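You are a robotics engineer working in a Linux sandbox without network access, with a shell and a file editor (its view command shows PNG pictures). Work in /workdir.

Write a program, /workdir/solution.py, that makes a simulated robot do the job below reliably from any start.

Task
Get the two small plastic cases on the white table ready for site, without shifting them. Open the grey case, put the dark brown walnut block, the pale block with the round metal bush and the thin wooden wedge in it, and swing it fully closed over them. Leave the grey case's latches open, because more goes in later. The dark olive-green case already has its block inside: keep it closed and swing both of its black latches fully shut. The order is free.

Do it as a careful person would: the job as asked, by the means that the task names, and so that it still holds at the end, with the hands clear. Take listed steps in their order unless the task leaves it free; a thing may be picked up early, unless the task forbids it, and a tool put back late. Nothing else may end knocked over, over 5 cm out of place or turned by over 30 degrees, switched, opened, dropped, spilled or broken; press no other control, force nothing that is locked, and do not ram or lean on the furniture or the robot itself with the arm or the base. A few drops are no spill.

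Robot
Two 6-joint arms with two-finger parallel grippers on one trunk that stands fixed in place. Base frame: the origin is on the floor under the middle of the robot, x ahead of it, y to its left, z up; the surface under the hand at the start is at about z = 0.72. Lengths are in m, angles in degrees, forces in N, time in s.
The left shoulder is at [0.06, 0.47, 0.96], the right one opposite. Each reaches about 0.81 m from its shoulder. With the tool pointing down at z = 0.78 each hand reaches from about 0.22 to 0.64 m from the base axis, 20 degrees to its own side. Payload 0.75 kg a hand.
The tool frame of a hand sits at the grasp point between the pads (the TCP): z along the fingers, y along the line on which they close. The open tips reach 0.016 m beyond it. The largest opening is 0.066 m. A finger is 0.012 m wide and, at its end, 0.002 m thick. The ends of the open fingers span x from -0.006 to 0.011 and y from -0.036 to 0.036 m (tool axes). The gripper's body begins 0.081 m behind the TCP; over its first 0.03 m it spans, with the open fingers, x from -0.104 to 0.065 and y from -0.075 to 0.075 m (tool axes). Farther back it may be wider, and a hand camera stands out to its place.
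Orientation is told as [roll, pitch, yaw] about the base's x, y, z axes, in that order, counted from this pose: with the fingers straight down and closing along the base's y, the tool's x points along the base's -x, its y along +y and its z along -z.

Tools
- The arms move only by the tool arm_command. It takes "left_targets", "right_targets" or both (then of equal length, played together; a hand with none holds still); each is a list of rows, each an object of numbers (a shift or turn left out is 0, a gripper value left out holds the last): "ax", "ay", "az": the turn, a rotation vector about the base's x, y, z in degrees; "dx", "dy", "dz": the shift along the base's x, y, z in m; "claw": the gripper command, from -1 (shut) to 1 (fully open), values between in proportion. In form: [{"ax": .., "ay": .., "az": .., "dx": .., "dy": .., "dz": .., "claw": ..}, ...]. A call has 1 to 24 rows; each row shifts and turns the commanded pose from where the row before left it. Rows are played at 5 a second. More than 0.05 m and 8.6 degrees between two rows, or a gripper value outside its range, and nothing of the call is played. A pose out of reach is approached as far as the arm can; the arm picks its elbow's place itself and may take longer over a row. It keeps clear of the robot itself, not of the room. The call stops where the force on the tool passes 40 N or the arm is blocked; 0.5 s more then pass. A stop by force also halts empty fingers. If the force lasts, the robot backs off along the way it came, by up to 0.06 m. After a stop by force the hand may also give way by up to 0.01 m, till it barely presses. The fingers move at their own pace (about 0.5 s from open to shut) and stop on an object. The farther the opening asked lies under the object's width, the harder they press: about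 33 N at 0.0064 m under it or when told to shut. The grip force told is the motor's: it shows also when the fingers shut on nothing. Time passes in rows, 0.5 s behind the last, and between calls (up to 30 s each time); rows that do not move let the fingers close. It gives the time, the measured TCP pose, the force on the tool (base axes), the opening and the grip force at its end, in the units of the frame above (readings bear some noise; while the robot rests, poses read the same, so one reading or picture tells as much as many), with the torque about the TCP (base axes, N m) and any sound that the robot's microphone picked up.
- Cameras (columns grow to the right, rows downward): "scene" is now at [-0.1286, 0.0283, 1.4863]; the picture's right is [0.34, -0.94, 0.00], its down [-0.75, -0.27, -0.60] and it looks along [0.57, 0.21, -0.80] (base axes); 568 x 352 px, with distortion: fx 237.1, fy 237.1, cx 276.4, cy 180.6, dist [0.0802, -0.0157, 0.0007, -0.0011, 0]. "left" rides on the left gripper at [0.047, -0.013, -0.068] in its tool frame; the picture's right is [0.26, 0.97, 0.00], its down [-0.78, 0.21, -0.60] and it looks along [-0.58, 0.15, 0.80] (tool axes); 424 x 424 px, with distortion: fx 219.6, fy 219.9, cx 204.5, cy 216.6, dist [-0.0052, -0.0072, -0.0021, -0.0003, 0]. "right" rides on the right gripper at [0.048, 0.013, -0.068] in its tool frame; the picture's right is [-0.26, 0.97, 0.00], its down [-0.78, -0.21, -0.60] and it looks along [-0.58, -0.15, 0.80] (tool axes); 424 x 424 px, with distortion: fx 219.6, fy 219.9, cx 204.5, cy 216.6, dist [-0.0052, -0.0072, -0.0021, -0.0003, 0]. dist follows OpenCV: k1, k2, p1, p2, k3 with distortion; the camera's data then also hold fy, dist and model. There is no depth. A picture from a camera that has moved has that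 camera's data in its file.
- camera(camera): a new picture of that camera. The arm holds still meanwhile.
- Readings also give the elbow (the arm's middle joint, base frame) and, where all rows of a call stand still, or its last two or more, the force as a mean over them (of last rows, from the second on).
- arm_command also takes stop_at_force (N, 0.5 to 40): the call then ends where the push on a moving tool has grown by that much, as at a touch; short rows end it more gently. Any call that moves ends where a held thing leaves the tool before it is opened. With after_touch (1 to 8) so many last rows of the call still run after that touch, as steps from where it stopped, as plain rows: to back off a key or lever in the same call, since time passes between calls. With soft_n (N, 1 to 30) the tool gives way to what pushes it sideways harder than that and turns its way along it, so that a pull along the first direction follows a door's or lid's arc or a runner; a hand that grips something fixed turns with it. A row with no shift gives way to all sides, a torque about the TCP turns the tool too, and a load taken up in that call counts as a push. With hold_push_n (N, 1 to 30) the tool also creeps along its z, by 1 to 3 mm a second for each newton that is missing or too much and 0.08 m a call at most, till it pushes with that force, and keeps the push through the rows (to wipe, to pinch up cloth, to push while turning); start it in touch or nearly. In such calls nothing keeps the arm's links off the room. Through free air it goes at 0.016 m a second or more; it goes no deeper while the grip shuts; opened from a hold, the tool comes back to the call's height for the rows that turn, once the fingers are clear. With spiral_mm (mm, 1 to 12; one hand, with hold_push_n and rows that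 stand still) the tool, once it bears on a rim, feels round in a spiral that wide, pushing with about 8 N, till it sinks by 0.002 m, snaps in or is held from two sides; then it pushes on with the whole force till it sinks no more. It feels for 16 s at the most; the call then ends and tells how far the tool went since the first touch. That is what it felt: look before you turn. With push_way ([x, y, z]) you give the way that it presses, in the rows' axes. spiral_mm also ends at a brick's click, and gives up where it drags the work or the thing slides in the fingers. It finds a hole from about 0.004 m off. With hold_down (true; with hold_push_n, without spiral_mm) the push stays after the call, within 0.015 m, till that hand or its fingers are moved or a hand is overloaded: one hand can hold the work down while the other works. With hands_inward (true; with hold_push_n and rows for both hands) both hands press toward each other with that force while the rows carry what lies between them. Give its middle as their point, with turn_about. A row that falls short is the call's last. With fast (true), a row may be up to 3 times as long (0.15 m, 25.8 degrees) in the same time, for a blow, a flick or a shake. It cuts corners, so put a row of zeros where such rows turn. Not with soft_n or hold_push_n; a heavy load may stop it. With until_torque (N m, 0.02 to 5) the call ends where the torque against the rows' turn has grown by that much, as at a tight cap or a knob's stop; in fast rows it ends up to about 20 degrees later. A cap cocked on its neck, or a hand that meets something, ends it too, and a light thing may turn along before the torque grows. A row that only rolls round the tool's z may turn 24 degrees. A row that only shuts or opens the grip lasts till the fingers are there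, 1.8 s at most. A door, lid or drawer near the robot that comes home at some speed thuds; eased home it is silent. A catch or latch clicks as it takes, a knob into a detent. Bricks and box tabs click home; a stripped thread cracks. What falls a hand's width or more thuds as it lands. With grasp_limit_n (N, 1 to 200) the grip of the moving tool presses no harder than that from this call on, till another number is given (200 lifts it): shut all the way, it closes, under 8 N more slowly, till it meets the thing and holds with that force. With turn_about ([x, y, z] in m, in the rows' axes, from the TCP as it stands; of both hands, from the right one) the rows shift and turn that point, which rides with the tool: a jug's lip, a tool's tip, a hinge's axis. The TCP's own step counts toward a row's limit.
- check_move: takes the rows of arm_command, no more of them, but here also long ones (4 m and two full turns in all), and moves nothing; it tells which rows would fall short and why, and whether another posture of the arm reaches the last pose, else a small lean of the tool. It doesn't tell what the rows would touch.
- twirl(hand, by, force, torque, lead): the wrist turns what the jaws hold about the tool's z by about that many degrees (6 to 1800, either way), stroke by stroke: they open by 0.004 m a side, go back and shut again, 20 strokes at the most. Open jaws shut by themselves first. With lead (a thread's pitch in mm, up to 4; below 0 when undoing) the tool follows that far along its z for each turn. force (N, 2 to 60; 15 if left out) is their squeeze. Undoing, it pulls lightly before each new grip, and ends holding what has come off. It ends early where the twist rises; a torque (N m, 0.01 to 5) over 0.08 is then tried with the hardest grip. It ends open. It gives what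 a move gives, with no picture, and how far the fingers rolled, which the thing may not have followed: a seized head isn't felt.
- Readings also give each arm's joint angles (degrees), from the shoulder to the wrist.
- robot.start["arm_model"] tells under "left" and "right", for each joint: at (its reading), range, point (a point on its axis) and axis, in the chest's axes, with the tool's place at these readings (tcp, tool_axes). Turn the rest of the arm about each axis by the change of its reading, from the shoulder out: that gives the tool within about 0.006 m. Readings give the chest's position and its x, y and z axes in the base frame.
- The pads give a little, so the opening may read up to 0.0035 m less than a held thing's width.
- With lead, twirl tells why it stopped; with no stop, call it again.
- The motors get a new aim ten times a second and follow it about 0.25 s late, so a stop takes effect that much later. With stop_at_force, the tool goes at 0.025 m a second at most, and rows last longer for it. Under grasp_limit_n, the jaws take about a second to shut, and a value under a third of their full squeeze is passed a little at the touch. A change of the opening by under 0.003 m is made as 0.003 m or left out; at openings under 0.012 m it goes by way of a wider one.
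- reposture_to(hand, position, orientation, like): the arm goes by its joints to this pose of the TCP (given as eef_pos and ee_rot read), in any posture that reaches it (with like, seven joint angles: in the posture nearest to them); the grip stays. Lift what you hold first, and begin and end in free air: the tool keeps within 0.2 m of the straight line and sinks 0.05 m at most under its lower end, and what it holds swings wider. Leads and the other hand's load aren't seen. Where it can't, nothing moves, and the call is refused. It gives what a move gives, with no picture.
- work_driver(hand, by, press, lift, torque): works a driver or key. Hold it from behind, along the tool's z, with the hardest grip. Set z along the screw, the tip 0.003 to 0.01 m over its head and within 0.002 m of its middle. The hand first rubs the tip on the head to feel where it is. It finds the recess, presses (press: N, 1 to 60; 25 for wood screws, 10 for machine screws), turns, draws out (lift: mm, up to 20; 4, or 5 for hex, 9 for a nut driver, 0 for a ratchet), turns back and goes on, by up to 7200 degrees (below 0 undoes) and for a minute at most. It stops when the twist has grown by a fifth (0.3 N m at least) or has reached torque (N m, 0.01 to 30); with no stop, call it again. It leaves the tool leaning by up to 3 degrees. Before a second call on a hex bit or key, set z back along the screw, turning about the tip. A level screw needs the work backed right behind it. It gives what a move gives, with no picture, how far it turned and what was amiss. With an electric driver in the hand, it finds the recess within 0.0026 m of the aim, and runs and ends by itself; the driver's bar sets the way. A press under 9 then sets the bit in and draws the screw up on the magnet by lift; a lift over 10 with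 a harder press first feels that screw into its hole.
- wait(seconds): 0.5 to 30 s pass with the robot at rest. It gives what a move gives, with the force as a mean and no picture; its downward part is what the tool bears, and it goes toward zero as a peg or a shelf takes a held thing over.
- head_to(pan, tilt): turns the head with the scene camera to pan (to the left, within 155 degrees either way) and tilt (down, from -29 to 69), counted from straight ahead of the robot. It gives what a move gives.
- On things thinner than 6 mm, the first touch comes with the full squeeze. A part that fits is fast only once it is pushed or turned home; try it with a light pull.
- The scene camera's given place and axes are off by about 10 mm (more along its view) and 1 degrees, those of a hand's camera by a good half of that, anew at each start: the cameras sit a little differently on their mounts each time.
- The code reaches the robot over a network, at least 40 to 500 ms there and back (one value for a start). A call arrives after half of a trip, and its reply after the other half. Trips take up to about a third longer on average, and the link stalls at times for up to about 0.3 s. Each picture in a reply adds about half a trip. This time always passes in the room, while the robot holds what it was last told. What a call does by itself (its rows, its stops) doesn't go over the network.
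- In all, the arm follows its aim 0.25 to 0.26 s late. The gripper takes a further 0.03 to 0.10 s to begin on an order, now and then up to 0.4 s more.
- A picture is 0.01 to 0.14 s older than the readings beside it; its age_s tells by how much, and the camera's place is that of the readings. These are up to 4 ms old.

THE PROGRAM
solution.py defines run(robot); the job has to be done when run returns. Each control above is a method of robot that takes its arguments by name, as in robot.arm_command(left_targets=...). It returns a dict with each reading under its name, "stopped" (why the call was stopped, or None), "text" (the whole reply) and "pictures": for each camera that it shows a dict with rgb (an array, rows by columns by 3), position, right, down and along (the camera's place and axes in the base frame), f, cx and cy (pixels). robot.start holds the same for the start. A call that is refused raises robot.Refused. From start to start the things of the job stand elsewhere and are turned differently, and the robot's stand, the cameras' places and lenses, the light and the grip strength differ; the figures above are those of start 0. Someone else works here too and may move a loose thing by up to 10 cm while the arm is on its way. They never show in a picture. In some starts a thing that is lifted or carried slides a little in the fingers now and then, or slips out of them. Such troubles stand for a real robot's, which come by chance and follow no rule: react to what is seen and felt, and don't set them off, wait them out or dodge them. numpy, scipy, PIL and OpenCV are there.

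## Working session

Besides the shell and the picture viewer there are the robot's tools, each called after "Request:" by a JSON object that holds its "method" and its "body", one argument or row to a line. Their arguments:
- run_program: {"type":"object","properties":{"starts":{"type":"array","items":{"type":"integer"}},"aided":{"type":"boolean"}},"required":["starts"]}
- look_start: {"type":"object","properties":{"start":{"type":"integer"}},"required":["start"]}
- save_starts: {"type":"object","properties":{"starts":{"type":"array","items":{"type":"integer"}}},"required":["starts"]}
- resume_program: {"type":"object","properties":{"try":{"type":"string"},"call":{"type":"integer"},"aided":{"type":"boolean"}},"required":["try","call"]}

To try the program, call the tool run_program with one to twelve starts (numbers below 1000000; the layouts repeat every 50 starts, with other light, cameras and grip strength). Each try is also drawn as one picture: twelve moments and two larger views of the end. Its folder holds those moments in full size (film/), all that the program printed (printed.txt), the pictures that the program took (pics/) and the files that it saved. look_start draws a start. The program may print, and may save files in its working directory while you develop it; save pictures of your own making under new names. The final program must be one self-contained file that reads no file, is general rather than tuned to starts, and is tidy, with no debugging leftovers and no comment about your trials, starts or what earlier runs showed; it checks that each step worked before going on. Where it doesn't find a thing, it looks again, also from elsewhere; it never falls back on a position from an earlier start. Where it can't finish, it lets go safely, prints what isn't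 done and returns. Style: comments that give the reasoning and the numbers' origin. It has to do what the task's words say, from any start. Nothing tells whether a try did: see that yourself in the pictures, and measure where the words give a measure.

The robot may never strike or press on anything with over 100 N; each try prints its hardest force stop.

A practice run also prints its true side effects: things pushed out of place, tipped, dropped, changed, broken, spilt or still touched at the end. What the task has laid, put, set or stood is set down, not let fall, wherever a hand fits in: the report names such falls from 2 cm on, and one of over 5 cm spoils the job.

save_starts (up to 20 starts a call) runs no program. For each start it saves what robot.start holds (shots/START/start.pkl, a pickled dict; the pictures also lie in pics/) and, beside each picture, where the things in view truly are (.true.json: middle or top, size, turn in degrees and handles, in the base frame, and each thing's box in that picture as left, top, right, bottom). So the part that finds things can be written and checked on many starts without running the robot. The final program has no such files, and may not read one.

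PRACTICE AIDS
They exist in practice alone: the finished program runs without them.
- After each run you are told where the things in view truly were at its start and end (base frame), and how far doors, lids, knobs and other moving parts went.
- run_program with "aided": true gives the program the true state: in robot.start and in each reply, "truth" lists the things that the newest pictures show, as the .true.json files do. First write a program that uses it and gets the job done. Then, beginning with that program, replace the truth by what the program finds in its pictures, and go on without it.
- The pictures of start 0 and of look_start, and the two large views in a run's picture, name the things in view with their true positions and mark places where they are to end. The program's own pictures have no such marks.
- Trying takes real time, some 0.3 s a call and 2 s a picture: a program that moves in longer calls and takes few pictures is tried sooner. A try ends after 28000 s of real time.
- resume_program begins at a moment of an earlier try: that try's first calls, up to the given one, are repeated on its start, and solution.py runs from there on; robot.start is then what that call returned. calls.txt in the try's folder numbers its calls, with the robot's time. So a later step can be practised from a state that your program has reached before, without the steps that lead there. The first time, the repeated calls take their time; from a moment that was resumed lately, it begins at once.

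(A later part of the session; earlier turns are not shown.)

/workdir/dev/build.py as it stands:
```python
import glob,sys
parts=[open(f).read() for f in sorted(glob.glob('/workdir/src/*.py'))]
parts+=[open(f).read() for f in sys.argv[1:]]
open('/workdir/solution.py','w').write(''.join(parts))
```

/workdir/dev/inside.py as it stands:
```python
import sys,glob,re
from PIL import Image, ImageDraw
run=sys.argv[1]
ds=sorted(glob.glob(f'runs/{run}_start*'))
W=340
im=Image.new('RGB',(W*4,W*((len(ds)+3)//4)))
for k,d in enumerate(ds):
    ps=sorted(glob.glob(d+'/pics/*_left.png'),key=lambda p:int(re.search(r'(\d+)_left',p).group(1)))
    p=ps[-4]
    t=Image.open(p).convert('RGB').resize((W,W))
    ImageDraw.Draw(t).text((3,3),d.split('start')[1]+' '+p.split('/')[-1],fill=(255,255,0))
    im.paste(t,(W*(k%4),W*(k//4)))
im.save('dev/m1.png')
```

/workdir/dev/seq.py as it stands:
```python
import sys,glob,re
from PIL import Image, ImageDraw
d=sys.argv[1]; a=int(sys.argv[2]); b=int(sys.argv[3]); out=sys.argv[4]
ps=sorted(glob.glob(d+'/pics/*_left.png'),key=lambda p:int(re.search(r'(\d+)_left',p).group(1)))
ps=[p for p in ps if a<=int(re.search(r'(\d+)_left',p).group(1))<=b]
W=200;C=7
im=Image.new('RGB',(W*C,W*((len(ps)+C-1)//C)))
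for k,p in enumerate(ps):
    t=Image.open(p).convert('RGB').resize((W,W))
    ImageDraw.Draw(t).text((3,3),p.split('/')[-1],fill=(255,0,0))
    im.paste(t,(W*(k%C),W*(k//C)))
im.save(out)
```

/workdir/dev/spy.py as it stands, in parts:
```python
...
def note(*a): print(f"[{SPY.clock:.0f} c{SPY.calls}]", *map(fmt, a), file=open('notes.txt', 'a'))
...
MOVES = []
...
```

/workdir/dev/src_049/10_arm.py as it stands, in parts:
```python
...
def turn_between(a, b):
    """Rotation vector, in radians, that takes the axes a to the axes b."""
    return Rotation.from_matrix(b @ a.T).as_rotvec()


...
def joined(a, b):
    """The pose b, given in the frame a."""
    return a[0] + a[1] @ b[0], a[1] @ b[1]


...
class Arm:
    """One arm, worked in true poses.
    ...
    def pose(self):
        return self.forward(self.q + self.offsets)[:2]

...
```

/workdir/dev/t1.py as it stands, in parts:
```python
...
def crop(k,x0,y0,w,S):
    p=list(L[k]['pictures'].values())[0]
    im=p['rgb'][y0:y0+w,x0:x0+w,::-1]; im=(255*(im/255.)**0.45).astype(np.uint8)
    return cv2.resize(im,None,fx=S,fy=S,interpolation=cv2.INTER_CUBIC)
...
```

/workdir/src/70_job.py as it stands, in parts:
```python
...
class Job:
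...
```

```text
truly, at the end (base frame, m): left latch middle [0.401, 0.03, 0.825], turned to 0.1 degrees (shut 0.0, open 70.0); right latch middle [0.401, -0.111, 0.824], turned to 0.0 degrees (shut 0.0, open 70.0); left latch middle [0.362, 0.324, 0.765], turned to 70.0 degrees (shut 0.0, open 70.0); nut driver middle [0.335, 0.629, 0.853], turned 90.0 degrees; right latch middle [0.363, 0.183, 0.765], turned to 70.0 degrees (shut 0.0, open 70.0); pull jig case lid middle [0.536, 0.254, 0.815], turned to -0.0 degrees (shut 0.0, open 105.0); pull jig case middle [0.518, 0.254, 0.757], turned -90.0 degrees; shop rag middle [0.468, 0.201, 0.721], its own corners [[0.614, 0.09, 0.721], [0.572, 0.345, 0.721], [0.332, 0.31, 0.721], [0.373, 0.054, 0.721]], 100% lying open; hinge jig case lid middle [0.548, -0.04, 0.854], turned to -0.0 degrees (shut 0.0, open 105.0)
truly, parts that move: left latch turns from 0 (shut) to 70 (open) degrees: 70 at the start, 0.1 to 70 on the way, 0.1 at the end; right latch turns from 0 (shut) to 70 (open) degrees: 70 at the start, 0 to 70 on the way, 0 at the end; left latch turns from 0 (shut) to 70 (open) degrees: 70 at the start, 70 to 70 on the way, 70 at the end; pull jig case lid turns from 0 (shut) to 105 (open) degrees: -0 at the start, -0 to 81.6 on the way, -0 at the end; brass bush slides from 0 (shut) to 16 (open) mm: 0 at the start, 0 to 0 on the way, 0 at the end; right latch turns from 0 (shut) to 70 (open) degrees: 70 at the start, 70 to 70 on the way, 70 at the end; hinge jig case lid turns from 0 (shut) to 105 (open) degrees: -0 at the start, -0 to -0 on the way, -0 at the end; right latch turns from 0 (shut) to 70 (open) degrees: 70 at the start, 70 to 70 on the way, 70 at the end
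Done.

start 3027: the program ran to its end; ended at 362 s after 217 calls; force stops 0; side effects: none; picture: runs/051_start3027/film.png
truly, at the start (base frame, m): rough walnut block middle [0.4, 0.39, 0.74], turned 90.0 degrees; bushed block middle [0.307, 0.307, 0.74], turned -104.0 degrees; left latch middle [0.374, -0.02, 0.804], turned to 70.0 degrees (shut 0.0, open 70.0); right latch middle [0.374, -0.161, 0.804], turned to 70.0 degrees (shut 0.0, open 70.0); oak wedge middle [0.298, 0.039, 0.729], turned 105.0 degrees; hinge jig case lid middle [0.548, -0.09, 0.854], turned to -0.0 degrees (shut 0.0, open 105.0); left latch middle [0.363, 0.274, 0.765], turned to 70.0 degrees (shut 0.0, open 70.0); right latch middle [0.364, 0.133, 0.765], turned to 70.0 degrees (shut 0.0, open 70.0); pull jig case lid middle [0.537, 0.205, 0.815], turned to -0.0 degrees (shut 0.0, open 105.0); brass bush middle [0.307, 0.307, 0.765], slid to 0.0 (shut 0.0, open 0.016); hinge jig case middle [0.529, -0.09, 0.776], turned -90.0 degrees; pull jig case middle [0.519, 0.205, 0.757], turned -90.0 degrees; shop rag middle [0.468, 0.151, 0.721], its own corners [[0.614, 0.04, 0.721], [0.572, 0.295, 0.721], [0.332, 0.26, 0.721], [0.373, 0.004, 0.721]], 100% lying open; nut driver middle [0.335, 0.579, 0.853], turned 90.0 degrees; battery pack middle [0.712, 0.26, 0.758], turned 90.0 degrees
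truly, at the end (base frame, m): left latch middle [0.401, -0.02, 0.825], turned to 0.1 degrees (shut 0.0, open 70.0); right latch middle [0.401, -0.161, 0.824], turned to 0.0 degrees (shut 0.0, open 70.0); nut driver middle [0.335, 0.579, 0.853], turned 90.0 degrees; left latch middle [0.362, 0.274, 0.765], turned to 70.0 degrees (shut 0.0, open 70.0); right latch middle [0.363, 0.133, 0.765], turned to 70.0 degrees (shut 0.0, open 70.0); pull jig case lid middle [0.536, 0.205, 0.815], turned to -0.0 degrees (shut 0.0, open 105.0); hinge jig case lid middle [0.548, -0.09, 0.854], turned to -0.0 degrees (shut 0.0, open 105.0); pull jig case middle [0.517, 0.205, 0.757], turned -90.0 degrees; shop rag middle [0.468, 0.151, 0.721], its own corners [[0.614, 0.04, 0.721], [0.572, 0.295, 0.721], [0.332, 0.26, 0.721], [0.373, 0.004, 0.721]], 100% lying open; tool tote middle [0.399, 0.711, 0.888], turned 90.0 degrees; hinge jig case middle [0.529, -0.09, 0.776], turned -90.0 degrees; screwdriver middle [0.421, 0.712, 0.74], turned 90.0 degrees; screwdriver middle [0.453, 0.712, 0.74], turned 90.0 degrees
truly, parts that move: left latch turns from 0 (shut) to 70 (open) degrees: 70 at the start, 0.1 to 70 on the way, 0.1 at the end; right latch turns from 0 (shut) to 70 (open) degrees: 70 at the start, 0 to 70 on the way, 0 at the end; hinge jig case lid turns from 0 (shut) to 105 (open) degrees: -0 at the start, -0 to -0 on the way, -0 at the end; left latch turns from 0 (shut) to 70 (open) degrees: 70 at the start, 70 to 70 on the way, 70 at the end; right latch turns from 0 (shut) to 70 (open) degrees: 70 at the start, 70 to 70 on the way, 70 at the end; pull jig case lid turns from 0 (shut) to 105 (open) degrees: -0 at the start, -0 to 81.2 on the way, -0 at the end; brass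 bush slides from 0 (shut) to 16 (open) mm: 0 at the start, 0 to 0 on the way, 0 at the end; right latch turns from 0 (shut) to 70 (open) degrees: 70 at the start, 70 to 70 on the way, 70 at the end
Done.
```

```bash
cd /workdir && python3 dev/inside.py 051 && python3 dev/seq.py runs/051_start3023 165 235 dev/m2.png && python3 dev/seq.py runs/051_start3025 160 230 dev/m3.png && python3 - <<'EOF'
from PIL import Image
a=Image.open('/workdir/dev/m1.png'); a.resize((1020,765)).save('/workdir/dev/m1.png')
a,b=Image.open('/workdir/dev/m2.png'),Image.open('/workdir/dev/m3.png')
im=Image.new('RGB',(1400,800)); im.paste(a.crop((0,0,1400,400)),(0,0)); im.paste(b.crop((0,0,1400,400)),(0,400)); im.save('/workdir/dev/m2.png')
EOF
```

```text
(no output)
```

View /workdir/dev/m1.png

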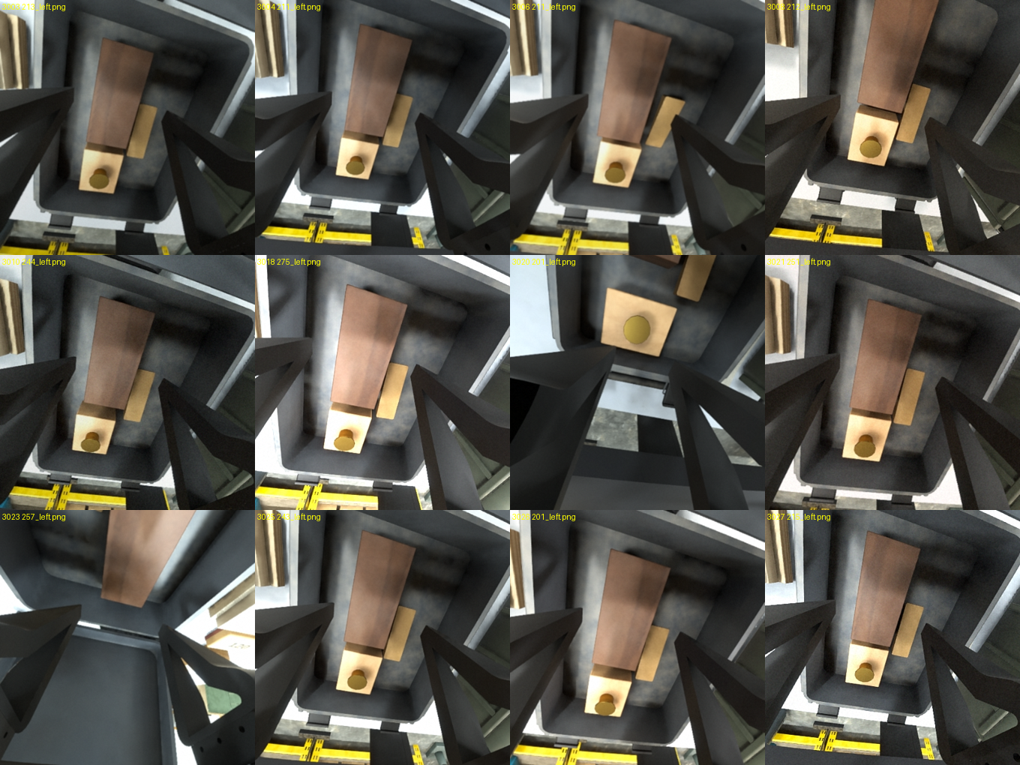

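View /workdir/dev/m2.png

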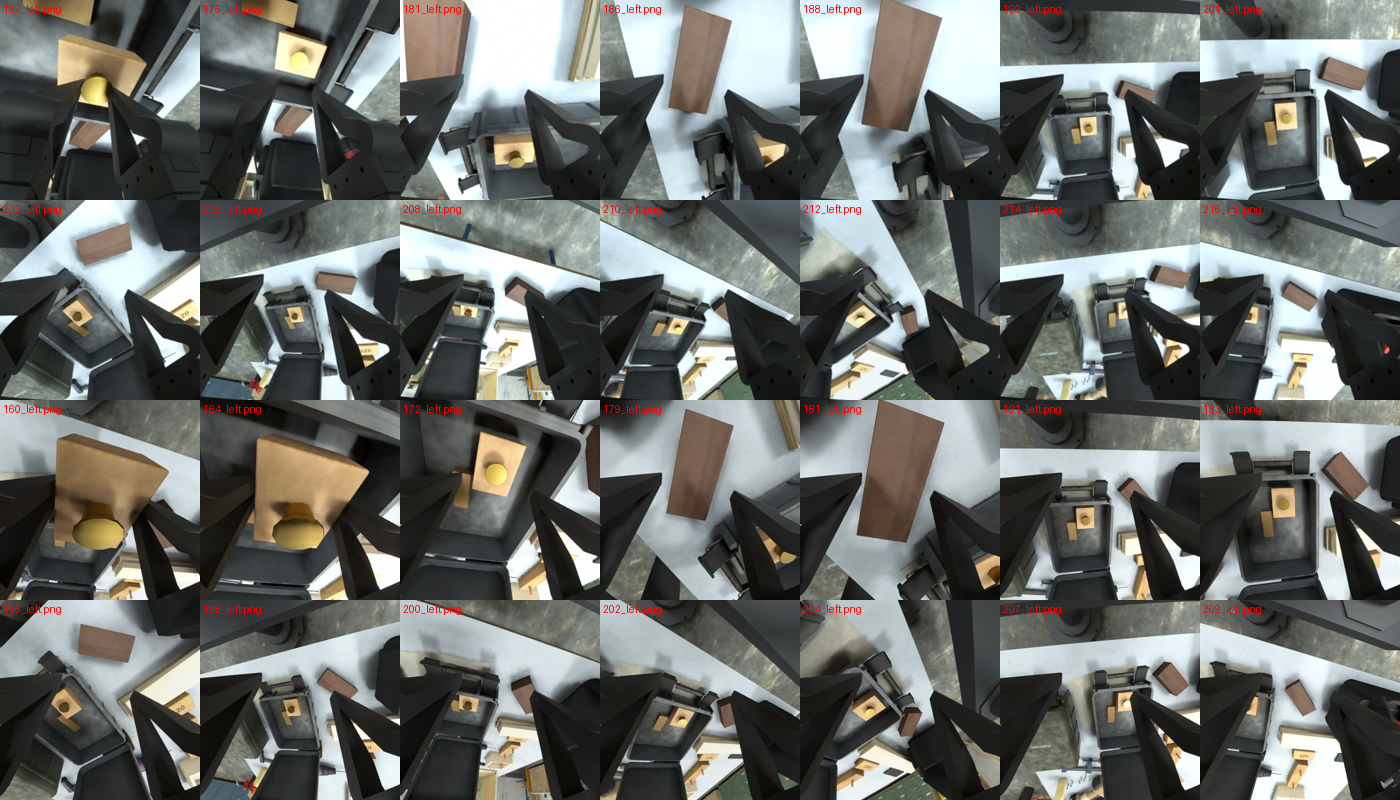

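```bash
cd /workdir && cp solution.py dev/final_051.py && for s in 3023 3025; do echo == $s; awk '{printf "%s:%s:%s ", $1,$2,substr($4,1,3)} ' runs/051_start$s/calls.txt | tr ' ' '\n' | sed -n '150,190p' | tr '\n' ' '; echo; done; cat dev/spy.py | head -60
```

```text
== 3023
150:284.6:cam 151:286.4:arm 152:290.8:arm 153:292.0:arm 154:292.3:cam 155:294.4:arm 156:294.7:cam 157:296.6:arm 158:297.8:arm 159:299.1:arm 160:300.2:arm 161:301.4:arm 162:303.3:arm 163:304.7:arm 164:307.2:arm 165:312.5:arm 166:312.8:cam 167:315.8:arm 168:316.0:cam 169:319.6:arm 170:319.8:cam 171:322.5:arm 172:322.8:cam 173:327.5:arm 174:327.8:cam 175:331.7:arm 176:332.0:cam 177:334.7:arm 178:335.1:cam 179:339.2:arm 180:339.5:cam 181:343.4:arm 182:343.7:cam 183:351.7:arm 184:352.0:cam 185:357.8:arm 186:361.8:arm 187:362.0:cam 188:366.5:arm 189:366.8:cam 190:380.9:arm 
== 3025
150:260.7:arm 151:261.7:arm 152:261.8:cam 153:263.7:arm 154:263.8:cam 155:265.5:arm 156:266.8:arm 157:267.8:arm 158:269.5:arm 159:270.7:arm 160:273.1:arm 161:278.6:arm 162:279.8:arm 163:279.9:cam 164:282.6:arm 165:282.7:cam 166:286.0:arm 167:286.1:cam 168:288.6:arm 169:288.7:cam 170:293.3:arm 171:293.4:cam 172:297.1:arm 173:297.2:cam 174:299.7:arm 175:299.8:cam 176:303.9:arm 177:304.0:cam 178:307.7:arm 179:307.8:cam 180:315.9:arm 181:316.0:cam 182:321.6:arm 183:325.4:arm 184:325.5:cam 185:329.8:arm 186:329.9:cam 187:343.1:arm 188:344.2:arm 189:344.4:cam 190:346.2:arm 


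import pickle, time
np.set_printoptions(suppress=True, linewidth=200)
T0 = time.process_time()
Arm.force = property(lambda self: np.array(self.reply[self.side + "_wrist_force"]))
def fmt(x):
    if isinstance(x, tuple) and len(x) == 2 and getattr(x[1], 'shape', 0) == (3, 3):
        return f"{(x[0]*1000).round(1)} yaw {np.degrees(np.arctan2(x[1][1,0],x[1][0,0])):.1f} tilt {np.degrees(np.arccos(np.clip(x[1][2,2],-1,1))):.1f}"
    return str(x)
def note(*a): print(f"[{SPY.clock:.0f} c{SPY.calls}]", *map(fmt, a), file=open('notes.txt', 'a'))
def brief(T, names):
    T = T['things'] if isinstance(T, dict) else T
    return ' | '.join(f"{t['name'][:5]+t['name'][-4:]} " + (f"{t['now']}" if 'now' in t else f"{(np.array(t['centre'])*1000).round().astype(int)} {t.get('yaw')} {t.get('tilt')}") for t in T if any(n in t['name'] for n in names) and 'inside' not in t['name'])
WATCH = ['pull jig']
def note_truth(arm, target, cam='scene'):
    p, R = arm.pose
    s = f"err {((p-target[0])*1000).round(1)} {np.degrees(turn_between(target[1],R)).round(1)} F {arm.force} gap {arm.gap}"
    if 'truth' in SPY.start: s += ' ' + brief(SPY.camera(camera=cam)['truth'], WATCH)
    note('   ', s)
def truth_of(piece): return 'TRUE ' + brief(getattr(SPY, 'truth', []), {'wedge': ['oak wedge'], 'bushed block': ['bush'], 'walnut block': ['rough walnut']}[piece.name])
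class Spy:
    truth = []
    def __init__(s, robot): s.robot, s.start, s.Refused, s.calls, s.clock, s.log = robot, robot.start, robot.Refused, 0, 0, []
    def __getattr__(s, name):
        def call(**kw):
            o = getattr(s.robot, name)(**kw); s.calls += 1; s.clock = o.get('clock', s.clock)
            if 'truth' in o and name == 'camera': s.truth = o['truth']
            if o.get('stopped'): note('STOPPED', o['stopped'][:150])
            extra = {k: v for k, v in o.items() if k not in s.start and k not in ('heard', 'truth', 'stopped', 'pictures', 'stops so far') and 'joints allow' not in k and 'mean force' not in k}
            odd = [l for l in o['text'].split('\n') if l.split(':')[0] not in o and l]
            if (extra or odd) and name != 'camera': note('EXTRA', extra, odd)
            if o.get('heard'): note('HEARD', o['heard'])
            return o
        return call
VIEWS = []
_init = View.__init__
def _keep(self, arm, picture):
    _init(self, arm, picture); VIEWS.append((SPY.calls, arm.side, picture, self.q, self.gap))
View.__init__ = _keep
MOVES = []
_move = Arm.move
def _logged(self, *poses, **kw):
    q0, sag = self.q.copy(), self.sag.copy(); r = _move(self, *poses, **kw)
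    MOVES.append(dict(call=SPY.calls, side=self.side, q0=q0, q1=self.q.copy(), cmd=self.inverse(*self.command, self.q)[0], want=self.inverse(*poses[-1], self.q + self.offsets)[0] - self.offsets, sag=sag, n=len(poses), err=self.pose[0] - poses[-1][0], F=self.force, T=self.reply[self.side + '_wrist_torque'], gap=self.gap, kw=kw, r=r))
    return r
Arm.move = _logged
def state_of(job):
    return dict(arms={a.side: {k: getattr(a, k) for k in ('offsets', 'mount', 'white', 'clarity', 'sag', 'lead', 'slack', 'command', 'nominal_mount', 'at', 'points', 'axes', 'tcp', 'tool', 'limits')} for a in (job.left, job.right)},
                cases=[(c.state, c.lid, c.latches) for c in (job.grey, job.olive)], pieces=[p.pose for p in job.pieces], clutter=[c.corners for c in job.clutter])
STATES = {}
def mark(job): STATES[SPY.calls] = copy.deepcopy(state_of(job)); note('mark', brief(getattr(SPY, 'truth', []), ['jig case']).replace('lid','l').replace('case','c'))
def restore(robot, folder, call):
    start, states, _ = pickle.load(open(f'/workdir/runs/{folder}/log.pkl', 'rb')); S = states[call]
    start = pickle.load(open(f'/workdir/shots/{int(folder.split("start")[1])}/start.pkl', 'rb'))
    now = robot.start; robot.start = start; job = Job(robot); robot.start = now
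    for a in (job.left, job.right):
        a.clarity = 1.0; a.__dict__.update(S['arms'][a.side])
        if a.side + '_eef_pos' in now: a.take(now)
        else: a.take(robot.wait(seconds=0.5))
```

```bash
cd /workdir && cat > solution.py <<'EOF'
def run(robot):
    s = robot.start
    print({k: s.get(k) for k in ('stopped', 'left_eef_pos', 'left_ee_rot', 'left_wrist_force', 'left_wrist_torque', 'left_finger_gap', 'left_joint angles', 'left_elbow', 'heard')})
    robot.camera(camera='left'); robot.camera(camera='scene')
EOF
```

```text
(no output)
```

Request:
{"method": "resume_program", "body": {
  "try": "051_start3023",
  "call": 162
}}

```text
start 3023: the program ran to its end; ended at 304 s after 2 calls; force stops 1, the hardest at 42 N; side effects: jig case lid was changed; rough block is still touched; picture: runs/052_start3023/film.png
truly, at the start (base frame, m): rough walnut block middle [0.488, 0.401, 0.74], turned -105.0 degrees; bushed block middle [0.355, 0.25, 0.741], turned 90.0 degrees; left latch middle [0.424, -0.02, 0.804], turned to 70.0 degrees (shut 0.0, open 70.0); right latch middle [0.424, -0.161, 0.804], turned to 70.0 degrees (shut 0.0, open 70.0); oak wedge middle [0.35, 0.09, 0.729], turned 90.0 degrees; hinge jig case lid middle [0.598, -0.09, 0.854], turned to -0.0 degrees (shut 0.0, open 105.0); brass bush middle [0.354, 0.25, 0.765], slid to 0.0 (shut 0.0, open 0.016); right latch middle [0.415, 0.133, 0.765], turned to 70.0 degrees (shut 0.0, open 70.0); left latch middle [0.414, 0.274, 0.765], turned to 70.0 degrees (shut 0.0, open 70.0); hinge jig case middle [0.579, -0.09, 0.776], turned -90.0 degrees; pull jig case lid middle [0.587, 0.205, 0.815], turned to -0.0 degrees (shut 0.0, open 105.0); shop rag middle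 [0.518, 0.151, 0.721], its own corners [[0.664, 0.04, 0.721], [0.622, 0.295, 0.721], [0.382, 0.26, 0.721], [0.423, 0.004, 0.721]], 100% lying open; pull jig case middle [0.569, 0.205, 0.757], turned -90.0 degrees; nut driver middle [0.385, 0.579, 0.853], turned 90.0 degrees
truly, at the end (base frame, m): rough walnut block middle [0.406, 0.401, 0.74], turned -109.0 degrees; bushed block middle [0.515, 0.223, 0.747], turned 1.0 degrees; left latch middle [0.451, -0.02, 0.825], turned to 0.1 degrees (shut 0.0, open 70.0); right latch middle [0.451, -0.161, 0.824], turned to 0.0 degrees (shut 0.0, open 70.0); oak wedge middle [0.581, 0.169, 0.735], turned 1.0 degrees; left latch middle [0.414, 0.272, 0.765], turned to 70.0 degrees (shut 0.0, open 70.0); brass bush middle [0.516, 0.223, 0.771], slid to 0.0 (shut 0.0, open 0.016); nut driver middle [0.385, 0.579, 0.853], turned 90.0 degrees; pull jig case middle [0.57, 0.204, 0.757], turned -89.0 degrees; right latch middle [0.416, 0.131, 0.766], turned to 70.0 degrees (shut 0.0, open 70.0); shop rag middle [0.518, 0.151, 0.721], its own corners [[0.664, 0.04, 0.721], [0.622, 0.295, 0.721], [0.382, 0.26, 0.721], [0.423, 0.004, 0.721]], 100% lying open; screwdriver middle [0.503, 0.712, 0.74], turned 90.0 degrees; plywood strip middle [0.645, 0.567, 0.729], turned 93.0 degrees; plywood strip middle [0.633, 0.593, 0.765], turned 95.0 degrees; plywood strip middle [0.639, 0.597, 0.747], turned 94.0 degrees; tool tote middle [0.449, 0.711, 0.888], turned 90.0 degrees
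truly, parts that move: left latch turns from 0 (shut) to 70 (open) degrees: 70 at the start, 0.1 to 70 on the way, 0.1 at the end; right latch turns from 0 (shut) to 70 (open) degrees: 70 at the start, 0 to 70 on the way, 0 at the end; hinge jig case lid turns from 0 (shut) to 105 (open) degrees: -0 at the start, -0 to -0 on the way, -0 at the end; brass bush slides from 0 (shut) to 16 (open) mm: 0 at the start, 0 to 0 on the way, 0 at the end; right latch turns from 0 (shut) to 70 (open) degrees: 70 at the start, 70 to 70 on the way, 70 at the end; left latch turns from 0 (shut) to 70 (open) degrees: 70 at the start, 70 to 70 on the way, 70 at the end; pull jig case lid turns from 0 (shut) to 105 (open) degrees: -0 at the start, -0 to 82.5 on the way, 82.5 at the end; right latch turns from 0 (shut) to 70 (open) degrees: 70 at the start, 70 to 70 on the way, 70 at the end
{'stopped': 'stopped in row 4 (left hand): the force on the tool passed its limit at 42 N (the readings are from after the stop); the commanded pose is now the measured one', 'left_eef_pos': [0.402, 0.3831, 0.775], 'left_ee_rot': [2.8, 18.4, -106.8], 'left_wrist_force': [-0.2, -2.0, 6.4], 'left_wrist_torque': [-0.15, 0.28, 0.05], 'left_finger_gap': 0.0661, 'left_joint angles': [24.7, 23.7, 0.0, 121.5, -30.9, 38.6, -57.6], 'left_elbow': [0.2191, 0.397, 1.2109], 'heard': None}
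```

Request:
{"method": "resume_program", "body": {
  "try": "051_start3025",
  "call": 158
}}

```text
start 3025: the program ran to its end; ended at 270 s after 2 calls; force stops 1, the hardest at 40 N; side effects: jig case lid was changed; rough block is still touched; picture: runs/053_start3025/film.png
truly, at the start (base frame, m): rough walnut block middle [0.403, 0.405, 0.74], turned -134.0 degrees; bushed block middle [0.3, 0.225, 0.74], turned 91.0 degrees; left latch middle [0.374, -0.02, 0.804], turned to 70.0 degrees (shut 0.0, open 70.0); right latch middle [0.374, -0.161, 0.804], turned to 70.0 degrees (shut 0.0, open 70.0); oak wedge middle [0.3, 0.09, 0.729], turned 90.0 degrees; hinge jig case lid middle [0.548, -0.09, 0.854], turned to -0.0 degrees (shut 0.0, open 105.0); right latch middle [0.364, 0.133, 0.765], turned to 70.0 degrees (shut 0.0, open 70.0); brass bush middle [0.3, 0.225, 0.765], slid to 0.0 (shut 0.0, open 0.016); left latch middle [0.363, 0.274, 0.765], turned to 70.0 degrees (shut 0.0, open 70.0); pull jig case lid middle [0.537, 0.205, 0.815], turned to -0.0 degrees (shut 0.0, open 105.0); hinge jig case middle [0.529, -0.09, 0.776], turned -90.0 degrees; shop rag middle [0.468, 0.151, 0.721], its own corners [[0.614, 0.04, 0.721], [0.572, 0.295, 0.721], [0.332, 0.26, 0.721], [0.373, 0.004, 0.721]], 100% lying open; pull jig case middle [0.519, 0.205, 0.757], turned -90.0 degrees
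truly, at the end (base frame, m): rough walnut block middle [0.402, 0.406, 0.74], turned -134.0 degrees; bushed block middle [0.465, 0.223, 0.747], turned 0.0 degrees; left latch middle [0.401, -0.02, 0.825], turned to 0.1 degrees (shut 0.0, open 70.0); right latch middle [0.401, -0.161, 0.824], turned to 0.0 degrees (shut 0.0, open 70.0); oak wedge middle [0.537, 0.171, 0.735], turned 0.0 degrees; left latch middle [0.364, 0.273, 0.765], turned to 70.0 degrees (shut 0.0, open 70.0); brass bush middle [0.465, 0.223, 0.771], slid to 0.0 (shut 0.0, open 0.016); nut driver middle [0.335, 0.579, 0.853], turned 90.0 degrees; pull jig case middle [0.519, 0.204, 0.757], turned -89.0 degrees; plywood strip middle [0.595, 0.567, 0.729], turned 93.0 degrees; plywood strip middle [0.583, 0.593, 0.765], turned 95.0 degrees; shop rag middle [0.468, 0.151, 0.721], its own corners [[0.613, 0.04, 0.721], [0.572, 0.295, 0.721], [0.332, 0.26, 0.721], [0.373, 0.004, 0.721]], 100% lying open; plywood strip middle [0.589, 0.597, 0.747], turned 94.0 degrees; screwdriver middle [0.453, 0.712, 0.74], turned 90.0 degrees; right latch middle [0.365, 0.132, 0.765], turned to 70.0 degrees (shut 0.0, open 70.0); tool tote middle [0.399, 0.711, 0.888], turned 90.0 degrees
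truly, parts that move: left latch turns from 0 (shut) to 70 (open) degrees: 70 at the start, 0.1 to 70 on the way, 0.1 at the end; right latch turns from 0 (shut) to 70 (open) degrees: 70 at the start, 0 to 70 on the way, 0 at the end; hinge jig case lid turns from 0 (shut) to 105 (open) degrees: -0 at the start, -0 to -0 on the way, -0 at the end; right latch turns from 0 (shut) to 70 (open) degrees: 70 at the start, 70 to 70 on the way, 70 at the end; brass bush slides from 0 (shut) to 16 (open) mm: 0 at the start, 0 to 0 on the way, 0 at the end; left latch turns from 0 (shut) to 70 (open) degrees: 70 at the start, 70 to 70 on the way, 70 at the end; pull jig case lid turns from 0 (shut) to 105 (open) degrees: -0 at the start, -0 to 81.8 on the way, 81.8 at the end; right latch turns from 0 (shut) to 70 (open) degrees: 70 at the start, 70 to 70 on the way, 70 at the end
{'stopped': 'stopped in row 4 (left hand): the force on the tool passed its limit at 40 N (the readings are from after the stop); the commanded pose is now the measured one', 'left_eef_pos': [0.4075, 0.4048, 0.776], 'left_ee_rot': [0.1, 20.9, -133.2], 'left_wrist_force': [1.7, -0.1, 1.7], 'left_wrist_torque': [-0.04, 0.02, -0.02], 'left_finger_gap': 0.0661, 'left_joint angles': [21.4, 21.1, 0.0, 127.4, -41.6, 29.9, -75.6], 'left_elbow': [0.2121, 0.4098, 1.218], 'heard': None}
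```

```bash
cd /workdir && cp dev/final_051.py solution.py && ls -d runs/05[2-9]* && ls runs/052*/pics runs/053*/pics | tail -20
```

```text
runs/052_start3023
runs/053_start3025
runs/052_start3023/pics:
196_left.json
196_left.png
197_scene.json
197_scene.png

runs/053_start3025/pics:
187_left.json
187_left.png
188_scene.json
188_scene.png
```

```bash
cd /workdir && python3 - <<'EOF'
from PIL import Image
im=Image.new('RGB',(848,424)); im.paste(Image.open('runs/052_start3023/pics/196_left.png'),(0,0)); im.paste(Image.open('runs/053_start3025/pics/187_left.png'),(424,0)); im.save('dev/m1.png')
EOF
cmp solution.py dev/final_051.py && echo same
```

```text
same
```

View /workdir/dev/m1.png

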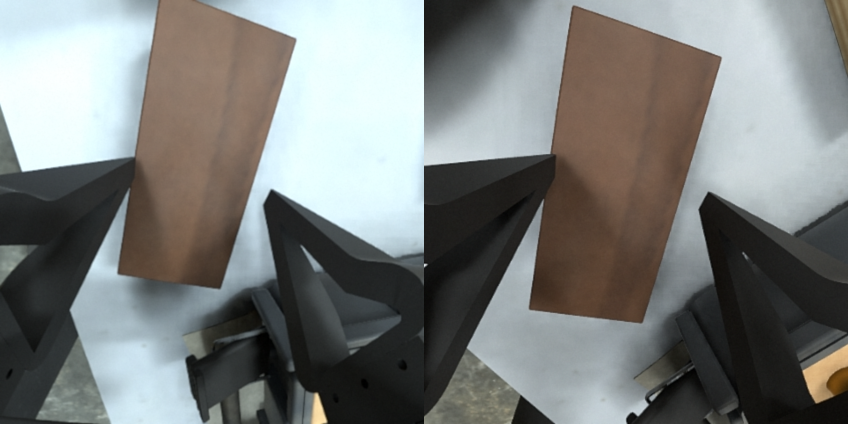

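```bash
cd /workdir && cat > dev/x5.py <<'EOF'

_go_down = Job.go_down
def _gd(self, piece, grasp):
    arm, tool = self.left, joined(piece.pose, grasp.hold)
    n = len(MOVES); mv = Arm.move
    def spy_move(a, *poses, **kw):
        r = mv(a, *poses, **kw)
        note('   down', 'err(tool)', ((a.pose[0] - poses[-1][0]) @ tool[1] * 1000).round(1), 'rot', np.degrees(turn_between(poses[-1][1], a.pose[1]) @ tool[1]).round(1), 'F', a.force, 'dq', np.degrees(MOVES[-1]['q1'] - MOVES[-1]['q0']).round(2), 'short', np.degrees(MOVES[-1]['want'] - MOVES[-1]['q1']).round(2))
        return r
    Arm.move = spy_move
    try:
        return _go_down(self, piece, grasp)
    finally:
        Arm.move = mv
Job.go_down = _gd
EOF
python3 dev/build.py dev/spy.py dev/x5.py && tail -5 solution.py
```

```text
    try:
        return _go_down(self, piece, grasp)
    finally:
        Arm.move = mv
Job.go_down = _gd
```

Request:
{"method": "run_program", "body": {
  "starts": [3023,3025],
  "aided": true
}}

```text
start 3023: the program ran to its end; ended at 491 s after 254 calls; force stops 0; side effects: none; picture: runs/054_start3023/film.png
truly, at the start (base frame, m): rough walnut block middle [0.488, 0.401, 0.74], turned -105.0 degrees; bushed block middle [0.355, 0.25, 0.741], turned 90.0 degrees; left latch middle [0.424, -0.02, 0.804], turned to 70.0 degrees (shut 0.0, open 70.0); right latch middle [0.424, -0.161, 0.804], turned to 70.0 degrees (shut 0.0, open 70.0); oak wedge middle [0.35, 0.09, 0.729], turned 90.0 degrees; hinge jig case lid middle [0.598, -0.09, 0.854], turned to -0.0 degrees (shut 0.0, open 105.0); brass bush middle [0.354, 0.25, 0.765], slid to 0.0 (shut 0.0, open 0.016); right latch middle [0.415, 0.133, 0.765], turned to 70.0 degrees (shut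 0.0, open 70.0); left latch middle [0.414, 0.274, 0.765], turned to 70.0 degrees (shut 0.0, open 70.0); hinge jig case middle [0.579, -0.09, 0.776], turned -90.0 degrees; pull jig case lid middle [0.587, 0.205, 0.815], turned to -0.0 degrees (shut 0.0, open 105.0); shop rag middle [0.518, 0.151, 0.721], its own corners [[0.664, 0.04, 0.721], [0.622, 0.295, 0.721], [0.382, 0.26, 0.721], [0.423, 0.004, 0.721]], 100% lying open; pull jig case middle [0.569, 0.205, 0.757], turned -90.0 degrees; nut driver middle [0.385, 0.579, 0.853], turned 90.0 degrees
truly, at the end (base frame, m): left latch middle [0.451, -0.02, 0.825], turned to 0.1 degrees (shut 0.0, open 70.0); right latch middle [0.451, -0.161, 0.824], turned to 0.0 degrees (shut 0.0, open 70.0); nut driver middle [0.385, 0.579, 0.853], turned 90.0 degrees; left latch middle [0.412, 0.273, 0.765], turned to 70.0 degrees (shut 0.0, open 70.0); right latch middle [0.414, 0.132, 0.765], turned to 70.0 degrees (shut 0.0, open 70.0); pull jig case lid middle [0.586, 0.205, 0.815], turned to -0.0 degrees (shut 0.0, open 105.0); hinge jig case lid middle [0.598, -0.091, 0.854], turned to -0.0 degrees (shut 0.0, open 105.0); pull jig case middle [0.568, 0.205, 0.757], turned -89.0 degrees; shop rag middle [0.518, 0.151, 0.721], its own corners [[0.664, 0.04, 0.721], [0.622, 0.295, 0.721], [0.382, 0.26, 0.721], [0.423, 0.004, 0.721]], 100% lying open; tool tote middle [0.449, 0.711, 0.888], turned 90.0 degrees
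truly, parts that move: left latch turns from 0 (shut) to 70 (open) degrees: 70 at the start, 0.1 to 70 on the way, 0.1 at the end; right latch turns from 0 (shut) to 70 (open) degrees: 70 at the start, 0 to 70 on the way, 0 at the end; hinge jig case lid turns from 0 (shut) to 105 (open) degrees: -0 at the start, -0 to -0 on the way, -0 at the end; brass bush slides from 0 (shut) to 16 (open) mm: 0 at the start, 0 to 0 on the way, 0 at the end; right latch turns from 0 (shut) to 70 (open) degrees: 70 at the start, 70 to 70 on the way, 70 at the end; left latch turns from 0 (shut) to 70 (open) degrees: 70 at the start, 70 to 70 on the way, 70 at the end; pull jig case lid turns from 0 (shut) to 105 (open) degrees: -0 at the start, -0 to 82.4 on the way, -0 at the end; right latch turns from 0 (shut) to 70 (open) degrees: 70 at the start, 70 to 70 on the way, 70 at the end
A step failed: the left arm was stopped: stopped in row 4 (left hand): the held thing left the tool; the commanded pose is now the measured one.
Done.
cpu 43

start 3025: the program ran to its end; ended at 340 s after 208 calls; force stops 0; side effects: none; picture: runs/054_start3025/film.png
truly, at the start (base frame, m): rough walnut block middle [0.403, 0.405, 0.74], turned -134.0 degrees; bushed block middle [0.3, 0.225, 0.74], turned 91.0 degrees; left latch middle [0.374, -0.02, 0.804], turned to 70.0 degrees (shut 0.0, open 70.0); right latch middle [0.374, -0.161, 0.804], turned to 70.0 degrees (shut 0.0, open 70.0); oak wedge middle [0.3, 0.09, 0.729], turned 90.0 degrees; hinge jig case lid middle [0.548, -0.09, 0.854], turned to -0.0 degrees (shut 0.0, open 105.0); right latch middle [0.364, 0.133, 0.765], turned to 70.0 degrees (shut 0.0, open 70.0); brass bush middle [0.3, 0.225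, 0.765], slid to 0.0 (shut 0.0, open 0.016); left latch middle [0.363, 0.274, 0.765], turned to 70.0 degrees (shut 0.0, open 70.0); pull jig case lid middle [0.537, 0.205, 0.815], turned to -0.0 degrees (shut 0.0, open 105.0); hinge jig case middle [0.529, -0.09, 0.776], turned -90.0 degrees; shop rag middle [0.468, 0.151, 0.721], its own corners [[0.614, 0.04, 0.721], [0.572, 0.295, 0.721], [0.332, 0.26, 0.721], [0.373, 0.004, 0.721]], 100% lying open; pull jig case middle [0.519, 0.205, 0.757], turned -90.0 degrees
truly, at the end (base frame, m): left latch middle [0.401, -0.02, 0.825], turned to 0.1 degrees (shut 0.0, open 70.0); right latch middle [0.401, -0.161, 0.824], turned to 0.0 degrees (shut 0.0, open 70.0); nut driver middle [0.335, 0.579, 0.853], turned 90.0 degrees; left latch middle [0.362, 0.274, 0.765], turned to 70.0 degrees (shut 0.0, open 70.0); right latch middle [0.363, 0.134, 0.765], turned to 70.0 degrees (shut 0.0, open 70.0); pull jig case lid middle [0.536, 0.205, 0.815], turned to -0.0 degrees (shut 0.0, open 105.0); hinge jig case lid middle [0.548, -0.09, 0.854], turned to -0.0 degrees (shut 0.0, open 105.0); pull jig case middle [0.518, 0.205, 0.757], turned -90.0 degrees; shop rag middle [0.468, 0.151, 0.721], its own corners [[0.613, 0.04, 0.721], [0.572, 0.295, 0.721], [0.332, 0.26, 0.721], [0.373, 0.004, 0.721]], 100% lying open; tool tote middle [0.399, 0.711, 0.888], turned 90.0 degrees; hinge jig case middle [0.529, -0.09, 0.776], turned -90.0 degrees; screwdriver middle [0.453, 0.712, 0.74], turned 90.0 degrees
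truly, parts that move: left latch turns from 0 (shut) to 70 (open) degrees: 70 at the start, 0.1 to 70 on the way, 0.1 at the end; right latch turns from 0 (shut) to 70 (open) degrees: 70 at the start, 0 to 70 on the way, 0 at the end; hinge jig case lid turns from 0 (shut) to 105 (open) degrees: -0 at the start, -0 to -0 on the way, -0 at the end; right latch turns from 0 (shut) to 70 (open) degrees: 70 at the start, 70 to 70 on the way, 70 at the end; brass bush slides from 0 (shut) to 16 (open) mm: 0 at the start, 0 to 0 on the way, 0 at the end; left latch turns from 0 (shut) to 70 (open) degrees: 70 at the start, 70 to 70 on the way, 70 at the end; pull jig case lid turns from 0 (shut) to 105 (open) degrees: -0 at the start, -0 to 82.1 on the way, -0 at the end; right latch turns from 0 (shut) to 70 (open) degrees: 70 at the start, 70 to 70 on the way, 70 at the end
Done.
cpu 34
```

```bash
cd /workdir && cp dev/final_051.py solution.py && for s in 3023 3025; do echo == $s; awk '/pack walnut/{p=1} p' runs/054_start$s/notes.txt | grep -v "mark\|HEARD\|pull\|lid\|pinch" | head -16 | cut -c1-230; done
```

```text
== 3023
[280 c152] pack walnut block cost 1.5 room 5 hold [-9.  0. 14.] shift [0. 0. 4.]
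[289 c155] near walnut block [484.4 402.1 740. ] yaw 74.8 tilt 0.0 0.7 TRUE roughlock [488 401 740] -105.0 0
[291 c157] near walnut block [484.6 401.8 740.4] yaw 74.9 tilt 0.0 0.73 TRUE roughlock [488 401 740] -105.0 0
[294 c158]    down err(tool) [ 1.3 -0.6  0.6] rot [ 0.  -0.   0.2] F [-5.1  2.   4.8] dq [-0.67  0.98  0.12 -0.13 -1.32 -0.47] short [ 0.19  0.07 -0.16  0.    0.11  0.3 ]
[295 c159]    down err(tool) [-0.4 -0.7  0.9] rot [ 0.1 -0.   0.3] F [-15.3   6.5   3. ] dq [ 0.2   0.14 -0.04  0.01 -0.    0.02] short [-0.   -0.07 -0.12 -0.01  0.11  0.29]
[296 c160]    down err(tool) [-0.5  0.2 -0.9] rot [0.1 0.1 0.2] F [ 0.3  0.1 -7.8] dq [ 0.12 -0.05 -0.3   0.04  0.43  0.07] short [-0.13 -0.02  0.18 -0.05 -0.31  0.22]
[297 c161]    down err(tool) [-0.6  1.6 -0.8] rot [-0.3 -0.1 -0.1] F [12.3 -7.  -4.1] dq [-0.08 -0.01 -0.02  0.03 -0.41  0.27] short [-0.04 -0.01  0.21 -0.09  0.1  -0.06]
[298 c162]    down err(tool) [ 1.9 -0.1  0.9] rot [-0.  -0.  -0.2] F [13.7 -6.7 -7.6] dq [-0.34 -0.04  0.31 -0.15 -0.1  -0.04] short [ 0.29  0.03 -0.1   0.06  0.19 -0.02]
[300 c163]    down err(tool) [-0.6 -1.3  1.1] rot [ 0.   0.1 -0.1] F [-1.4 -0.1  5.8] dq [-0.27  1.76  0.32 -0.96 -1.85  0.97] short [-0.08 -0.03 -0.32  0.22  0.23 -0.44]
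[300 c163]    feel [-1.3  0.2 -1.3] [-1.4 -0.1  5.8]
[302 c164]    down err(tool) [-0.9  0.5 -1.3] rot [ 0.  -0.  -0.1] F [-13.7   4.3   5.7] dq [-0.42  1.31 -0.5  -0.29 -0.89  0.06] short [-0.15  0.04  0.18 -0.16 -0.26 -0.05]
[302 c164]    feel [ 0.2 -1.4  0.9] [-13.7   4.3   5.7]
[303 c165] gap 0.0594
[306 c167] in hand [1.4 1.9 0.8 0.1] 0.57 0.57 gap 0.0594 [487.1 401.2 830.1] yaw 75.1 tilt 0.5 TRUE roughlock [491 401 829] -105.0 0
[312 c169] in hand [-0.8  0.2  5.2 -1.7] 0.72 0.72 gap 0.0594 [487.9 399.6 827.4] yaw 0.6 tilt 1.8 TRUE roughlock [493 399 827] -179.0 2
[318 c171] STOPPED stopped in row 4 (left hand): the held thing left the tool; the commanded pose is now the measured one
== 3025
[235 c148] pack walnut block cost 1.4 room 15 hold [-3.  0. 14.] shift [0. 0. 4.]
[245 c152] near walnut block [405.8 401.4 740. ] yaw 45.5 tilt 0.0 0.68 TRUE roughlock [403 405 740] -134.0 0
[247 c154] near walnut block [406.  401.2 739.8] yaw 45.4 tilt 0.0 0.71 TRUE roughlock [403 405 740] -134.0 0
[248 c155]    down err(tool) [-0.5 -2.7  0.4] rot [ 0.  -0.2  0.4] F [-10.7   2.6   6.6] dq [-0.47  1.6  -0.07 -1.27 -1.37  0.38] short [ 0.21  0.19 -0.51  0.01  0.31  0.46]
[249 c156]    down err(tool) [-1.   1.4  0.1] rot [0.2 0.2 0.1] F [-10.5   7.9   4. ] dq [ 0.59  0.45 -0.78 -0.24  0.64  0.94] short [-0.38 -0.26  0.27  0.24 -0.33 -0.48]
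[250 c157]    down err(tool) [-1.8 -1.8  0.4] rot [0.5 0.  0.2] F [11.  -6.8 -7.3] dq [-0.12 -0.15  0.4   0.25  0.07 -0.33] short [-0.27 -0.12 -0.13 -0.   -0.4  -0.15]
[251 c158]    down err(tool) [ 1.5  0.8 -0.6] rot [-0.1 -0.3  0.2] F [-4.4 -0.5 -8.1] dq [-0.58 -0.23 -0.42  0.85 -0.34 -1.48] short [ 0.31  0.11  0.29 -0.85 -0.06  1.34]
[252 c159]    down err(tool) [ 0.5 -0.4  0.5] rot [-0.1  0.1 -0.3] F [ 6.2 -1.5  5.6] dq [ 0.21  0.13  0.42 -1.29 -0.29  1.96] short [ 0.1  -0.02 -0.13  0.44  0.23 -0.63]
[254 c160]    down err(tool) [-1.3 -2.   1.3] rot [ 0.2 -0.1  0. ] F [-9.7  2.4  7. ] dq [-0.7   2.69 -0.23 -2.6  -1.83  2.12] short [-0.01 -0.14 -0.31  0.32  0.17 -0.43]
[254 c160]    feel [-2.   0.8 -1.6] [-9.7  2.4  7. ]
[255 c161]    down err(tool) [-0.2 -0.3 -0.3] rot [ 0.1 -0.1  0. ] F [-9.   2.7  6.7] dq [-0.64  1.86 -0.74 -1.62 -1.12  1.18] short [ 0.    0.05  0.01 -0.38 -0.1   0.37]
[255 c161]    feel [-0.4 -0.   0.2] [-9.   2.7  6.7]
[257 c162] gap 0.0596
[259 c164] in hand [ 1.   0.7  0.2 -0.1] 0.61 0.61 gap 0.0596 [409.4 400.9 835. ] yaw 45.4 tilt 0.3 TRUE roughlock [407 405 835] -134.0 0
[264 c166] in hand [-0.   0.   0.2 -0. ] 0.6 0.6 gap 0.0596 [409.2 398.1 835.3] yaw -0.1 tilt 0.8 TRUE roughlock [407 402 836] -180.0 1
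[269 c168]    feel [-1.1  2.7  1.2] [ 5.7 -3.9  3.2]
```

```bash
cd /workdir && sed -n 55,90p dev/spy.py; grep -n "mark" runs/054_start3025/notes.txt | cut -c1-40; ls shots | tr '\n' ' ' | cut -c1-400; sed -n 1,14p dev/x4.py
```

```text
    start = pickle.load(open(f'/workdir/shots/{int(folder.split("start")[1])}/start.pkl', 'rb'))
    now = robot.start; robot.start = start; job = Job(robot); robot.start = now
    for a in (job.left, job.right):
        a.clarity = 1.0; a.__dict__.update(S['arms'][a.side])
        if a.side + '_eef_pos' in now: a.take(now)
        else: a.take(robot.wait(seconds=0.5))
    for c, v in zip((job.grey, job.olive), S['cases']): c.state, c.lid, c.latches = v
    for p, v in zip(job.pieces, S['pieces']): p.pose = v
    job.clutter = [Solid(c, 0.01) for c in S['clutter']]; robot.calls = call; job.edge = job.grey.state[0] - 0.429
    return job
job_run = run
def main(robot): job_run(robot)
def run(robot):
    global SPY
    SPY = Spy(robot)
    try: main(SPY)
    except Exception:
        import traceback; note(traceback.format_exc(limit=-4)); print(traceback.format_exc()[-150:])
    pickle.dump((robot.start, STATES, VIEWS), open('log.pkl', 'wb')); pickle.dump(MOVES, open('moves.pkl', 'wb')); print('cpu', round(time.process_time() - T0))
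7:[39 c35] mark pull  l -0.0 | hinge l -
11:[86 c52] mark hinge l -0.0 | hingec [
15:[114 c71] mark hinge l -0.0 | hingec 
18:[150 c91] mark pull  l 81.9 | hinge l
41:[190 c119] mark pull c [519 205 758] 
65:[235 c148] mark pull c [519 205 757] 
87:[280 c177] mark pull c [519 205 757] 
0 1 10 11 12 13 14 15 16 17 18 19 2 20 21 22 23 24 25 26 27 28 29 3 30 31 32 33 34 35 36 37 38 39 4 40 41 44 5 6 7 8 9 
def main(robot):
    job = restore(robot, '040_start44', 91); arm = job.left; piece = job.pieces[0]
    def T():
        SPY.camera(camera='left'); return truth_of(piece)
    _, press = job.choose(); job.approach(piece, press)
    for depth, shift in ((0.008, [0, -0.03, 0]), (0.004, [0, 0.02, 0]), (0.012, [0, -0.03, 0]), (0.006, [-0.015, 0, 0])):
        tool = joined(piece.pose, press.hold)
        arm.reach(raised(tool, 0.006), 0.001, pace=0.006)
        for d in np.arange(0, depth + 1e-6, 0.002):
            arm.go(raised(tool, -d), pace=0.003, free=False); note('down', round(d * 1000), ((arm.pose[0] - tool[0]) * 1000).round(1), arm.force)
        p, R = raised(tool, -depth)
        for k in (1, 2, 3):
            arm.go((p + np.array(shift) * (k - 1) / 3, R), (p + np.array(shift) * k / 3, R), pace=0.004, free=False); note('drag', ((arm.pose[0] - tool[0]) * 1000).round(1), arm.force, T())
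        arm.go(backed((tool[0] + shift, R), 0.07), pace=0.01)
```

Request:
{"method": "save_starts", "body": {
  "starts": [3023,3025]
}}

```text
shots/3023: start.pkl, pics/000_scene.true.json, pics/000_right.true.json, pics/000_left.true.json
shots/3025: start.pkl, pics/000_scene.true.json, pics/000_right.true.json, pics/000_left.true.json
```

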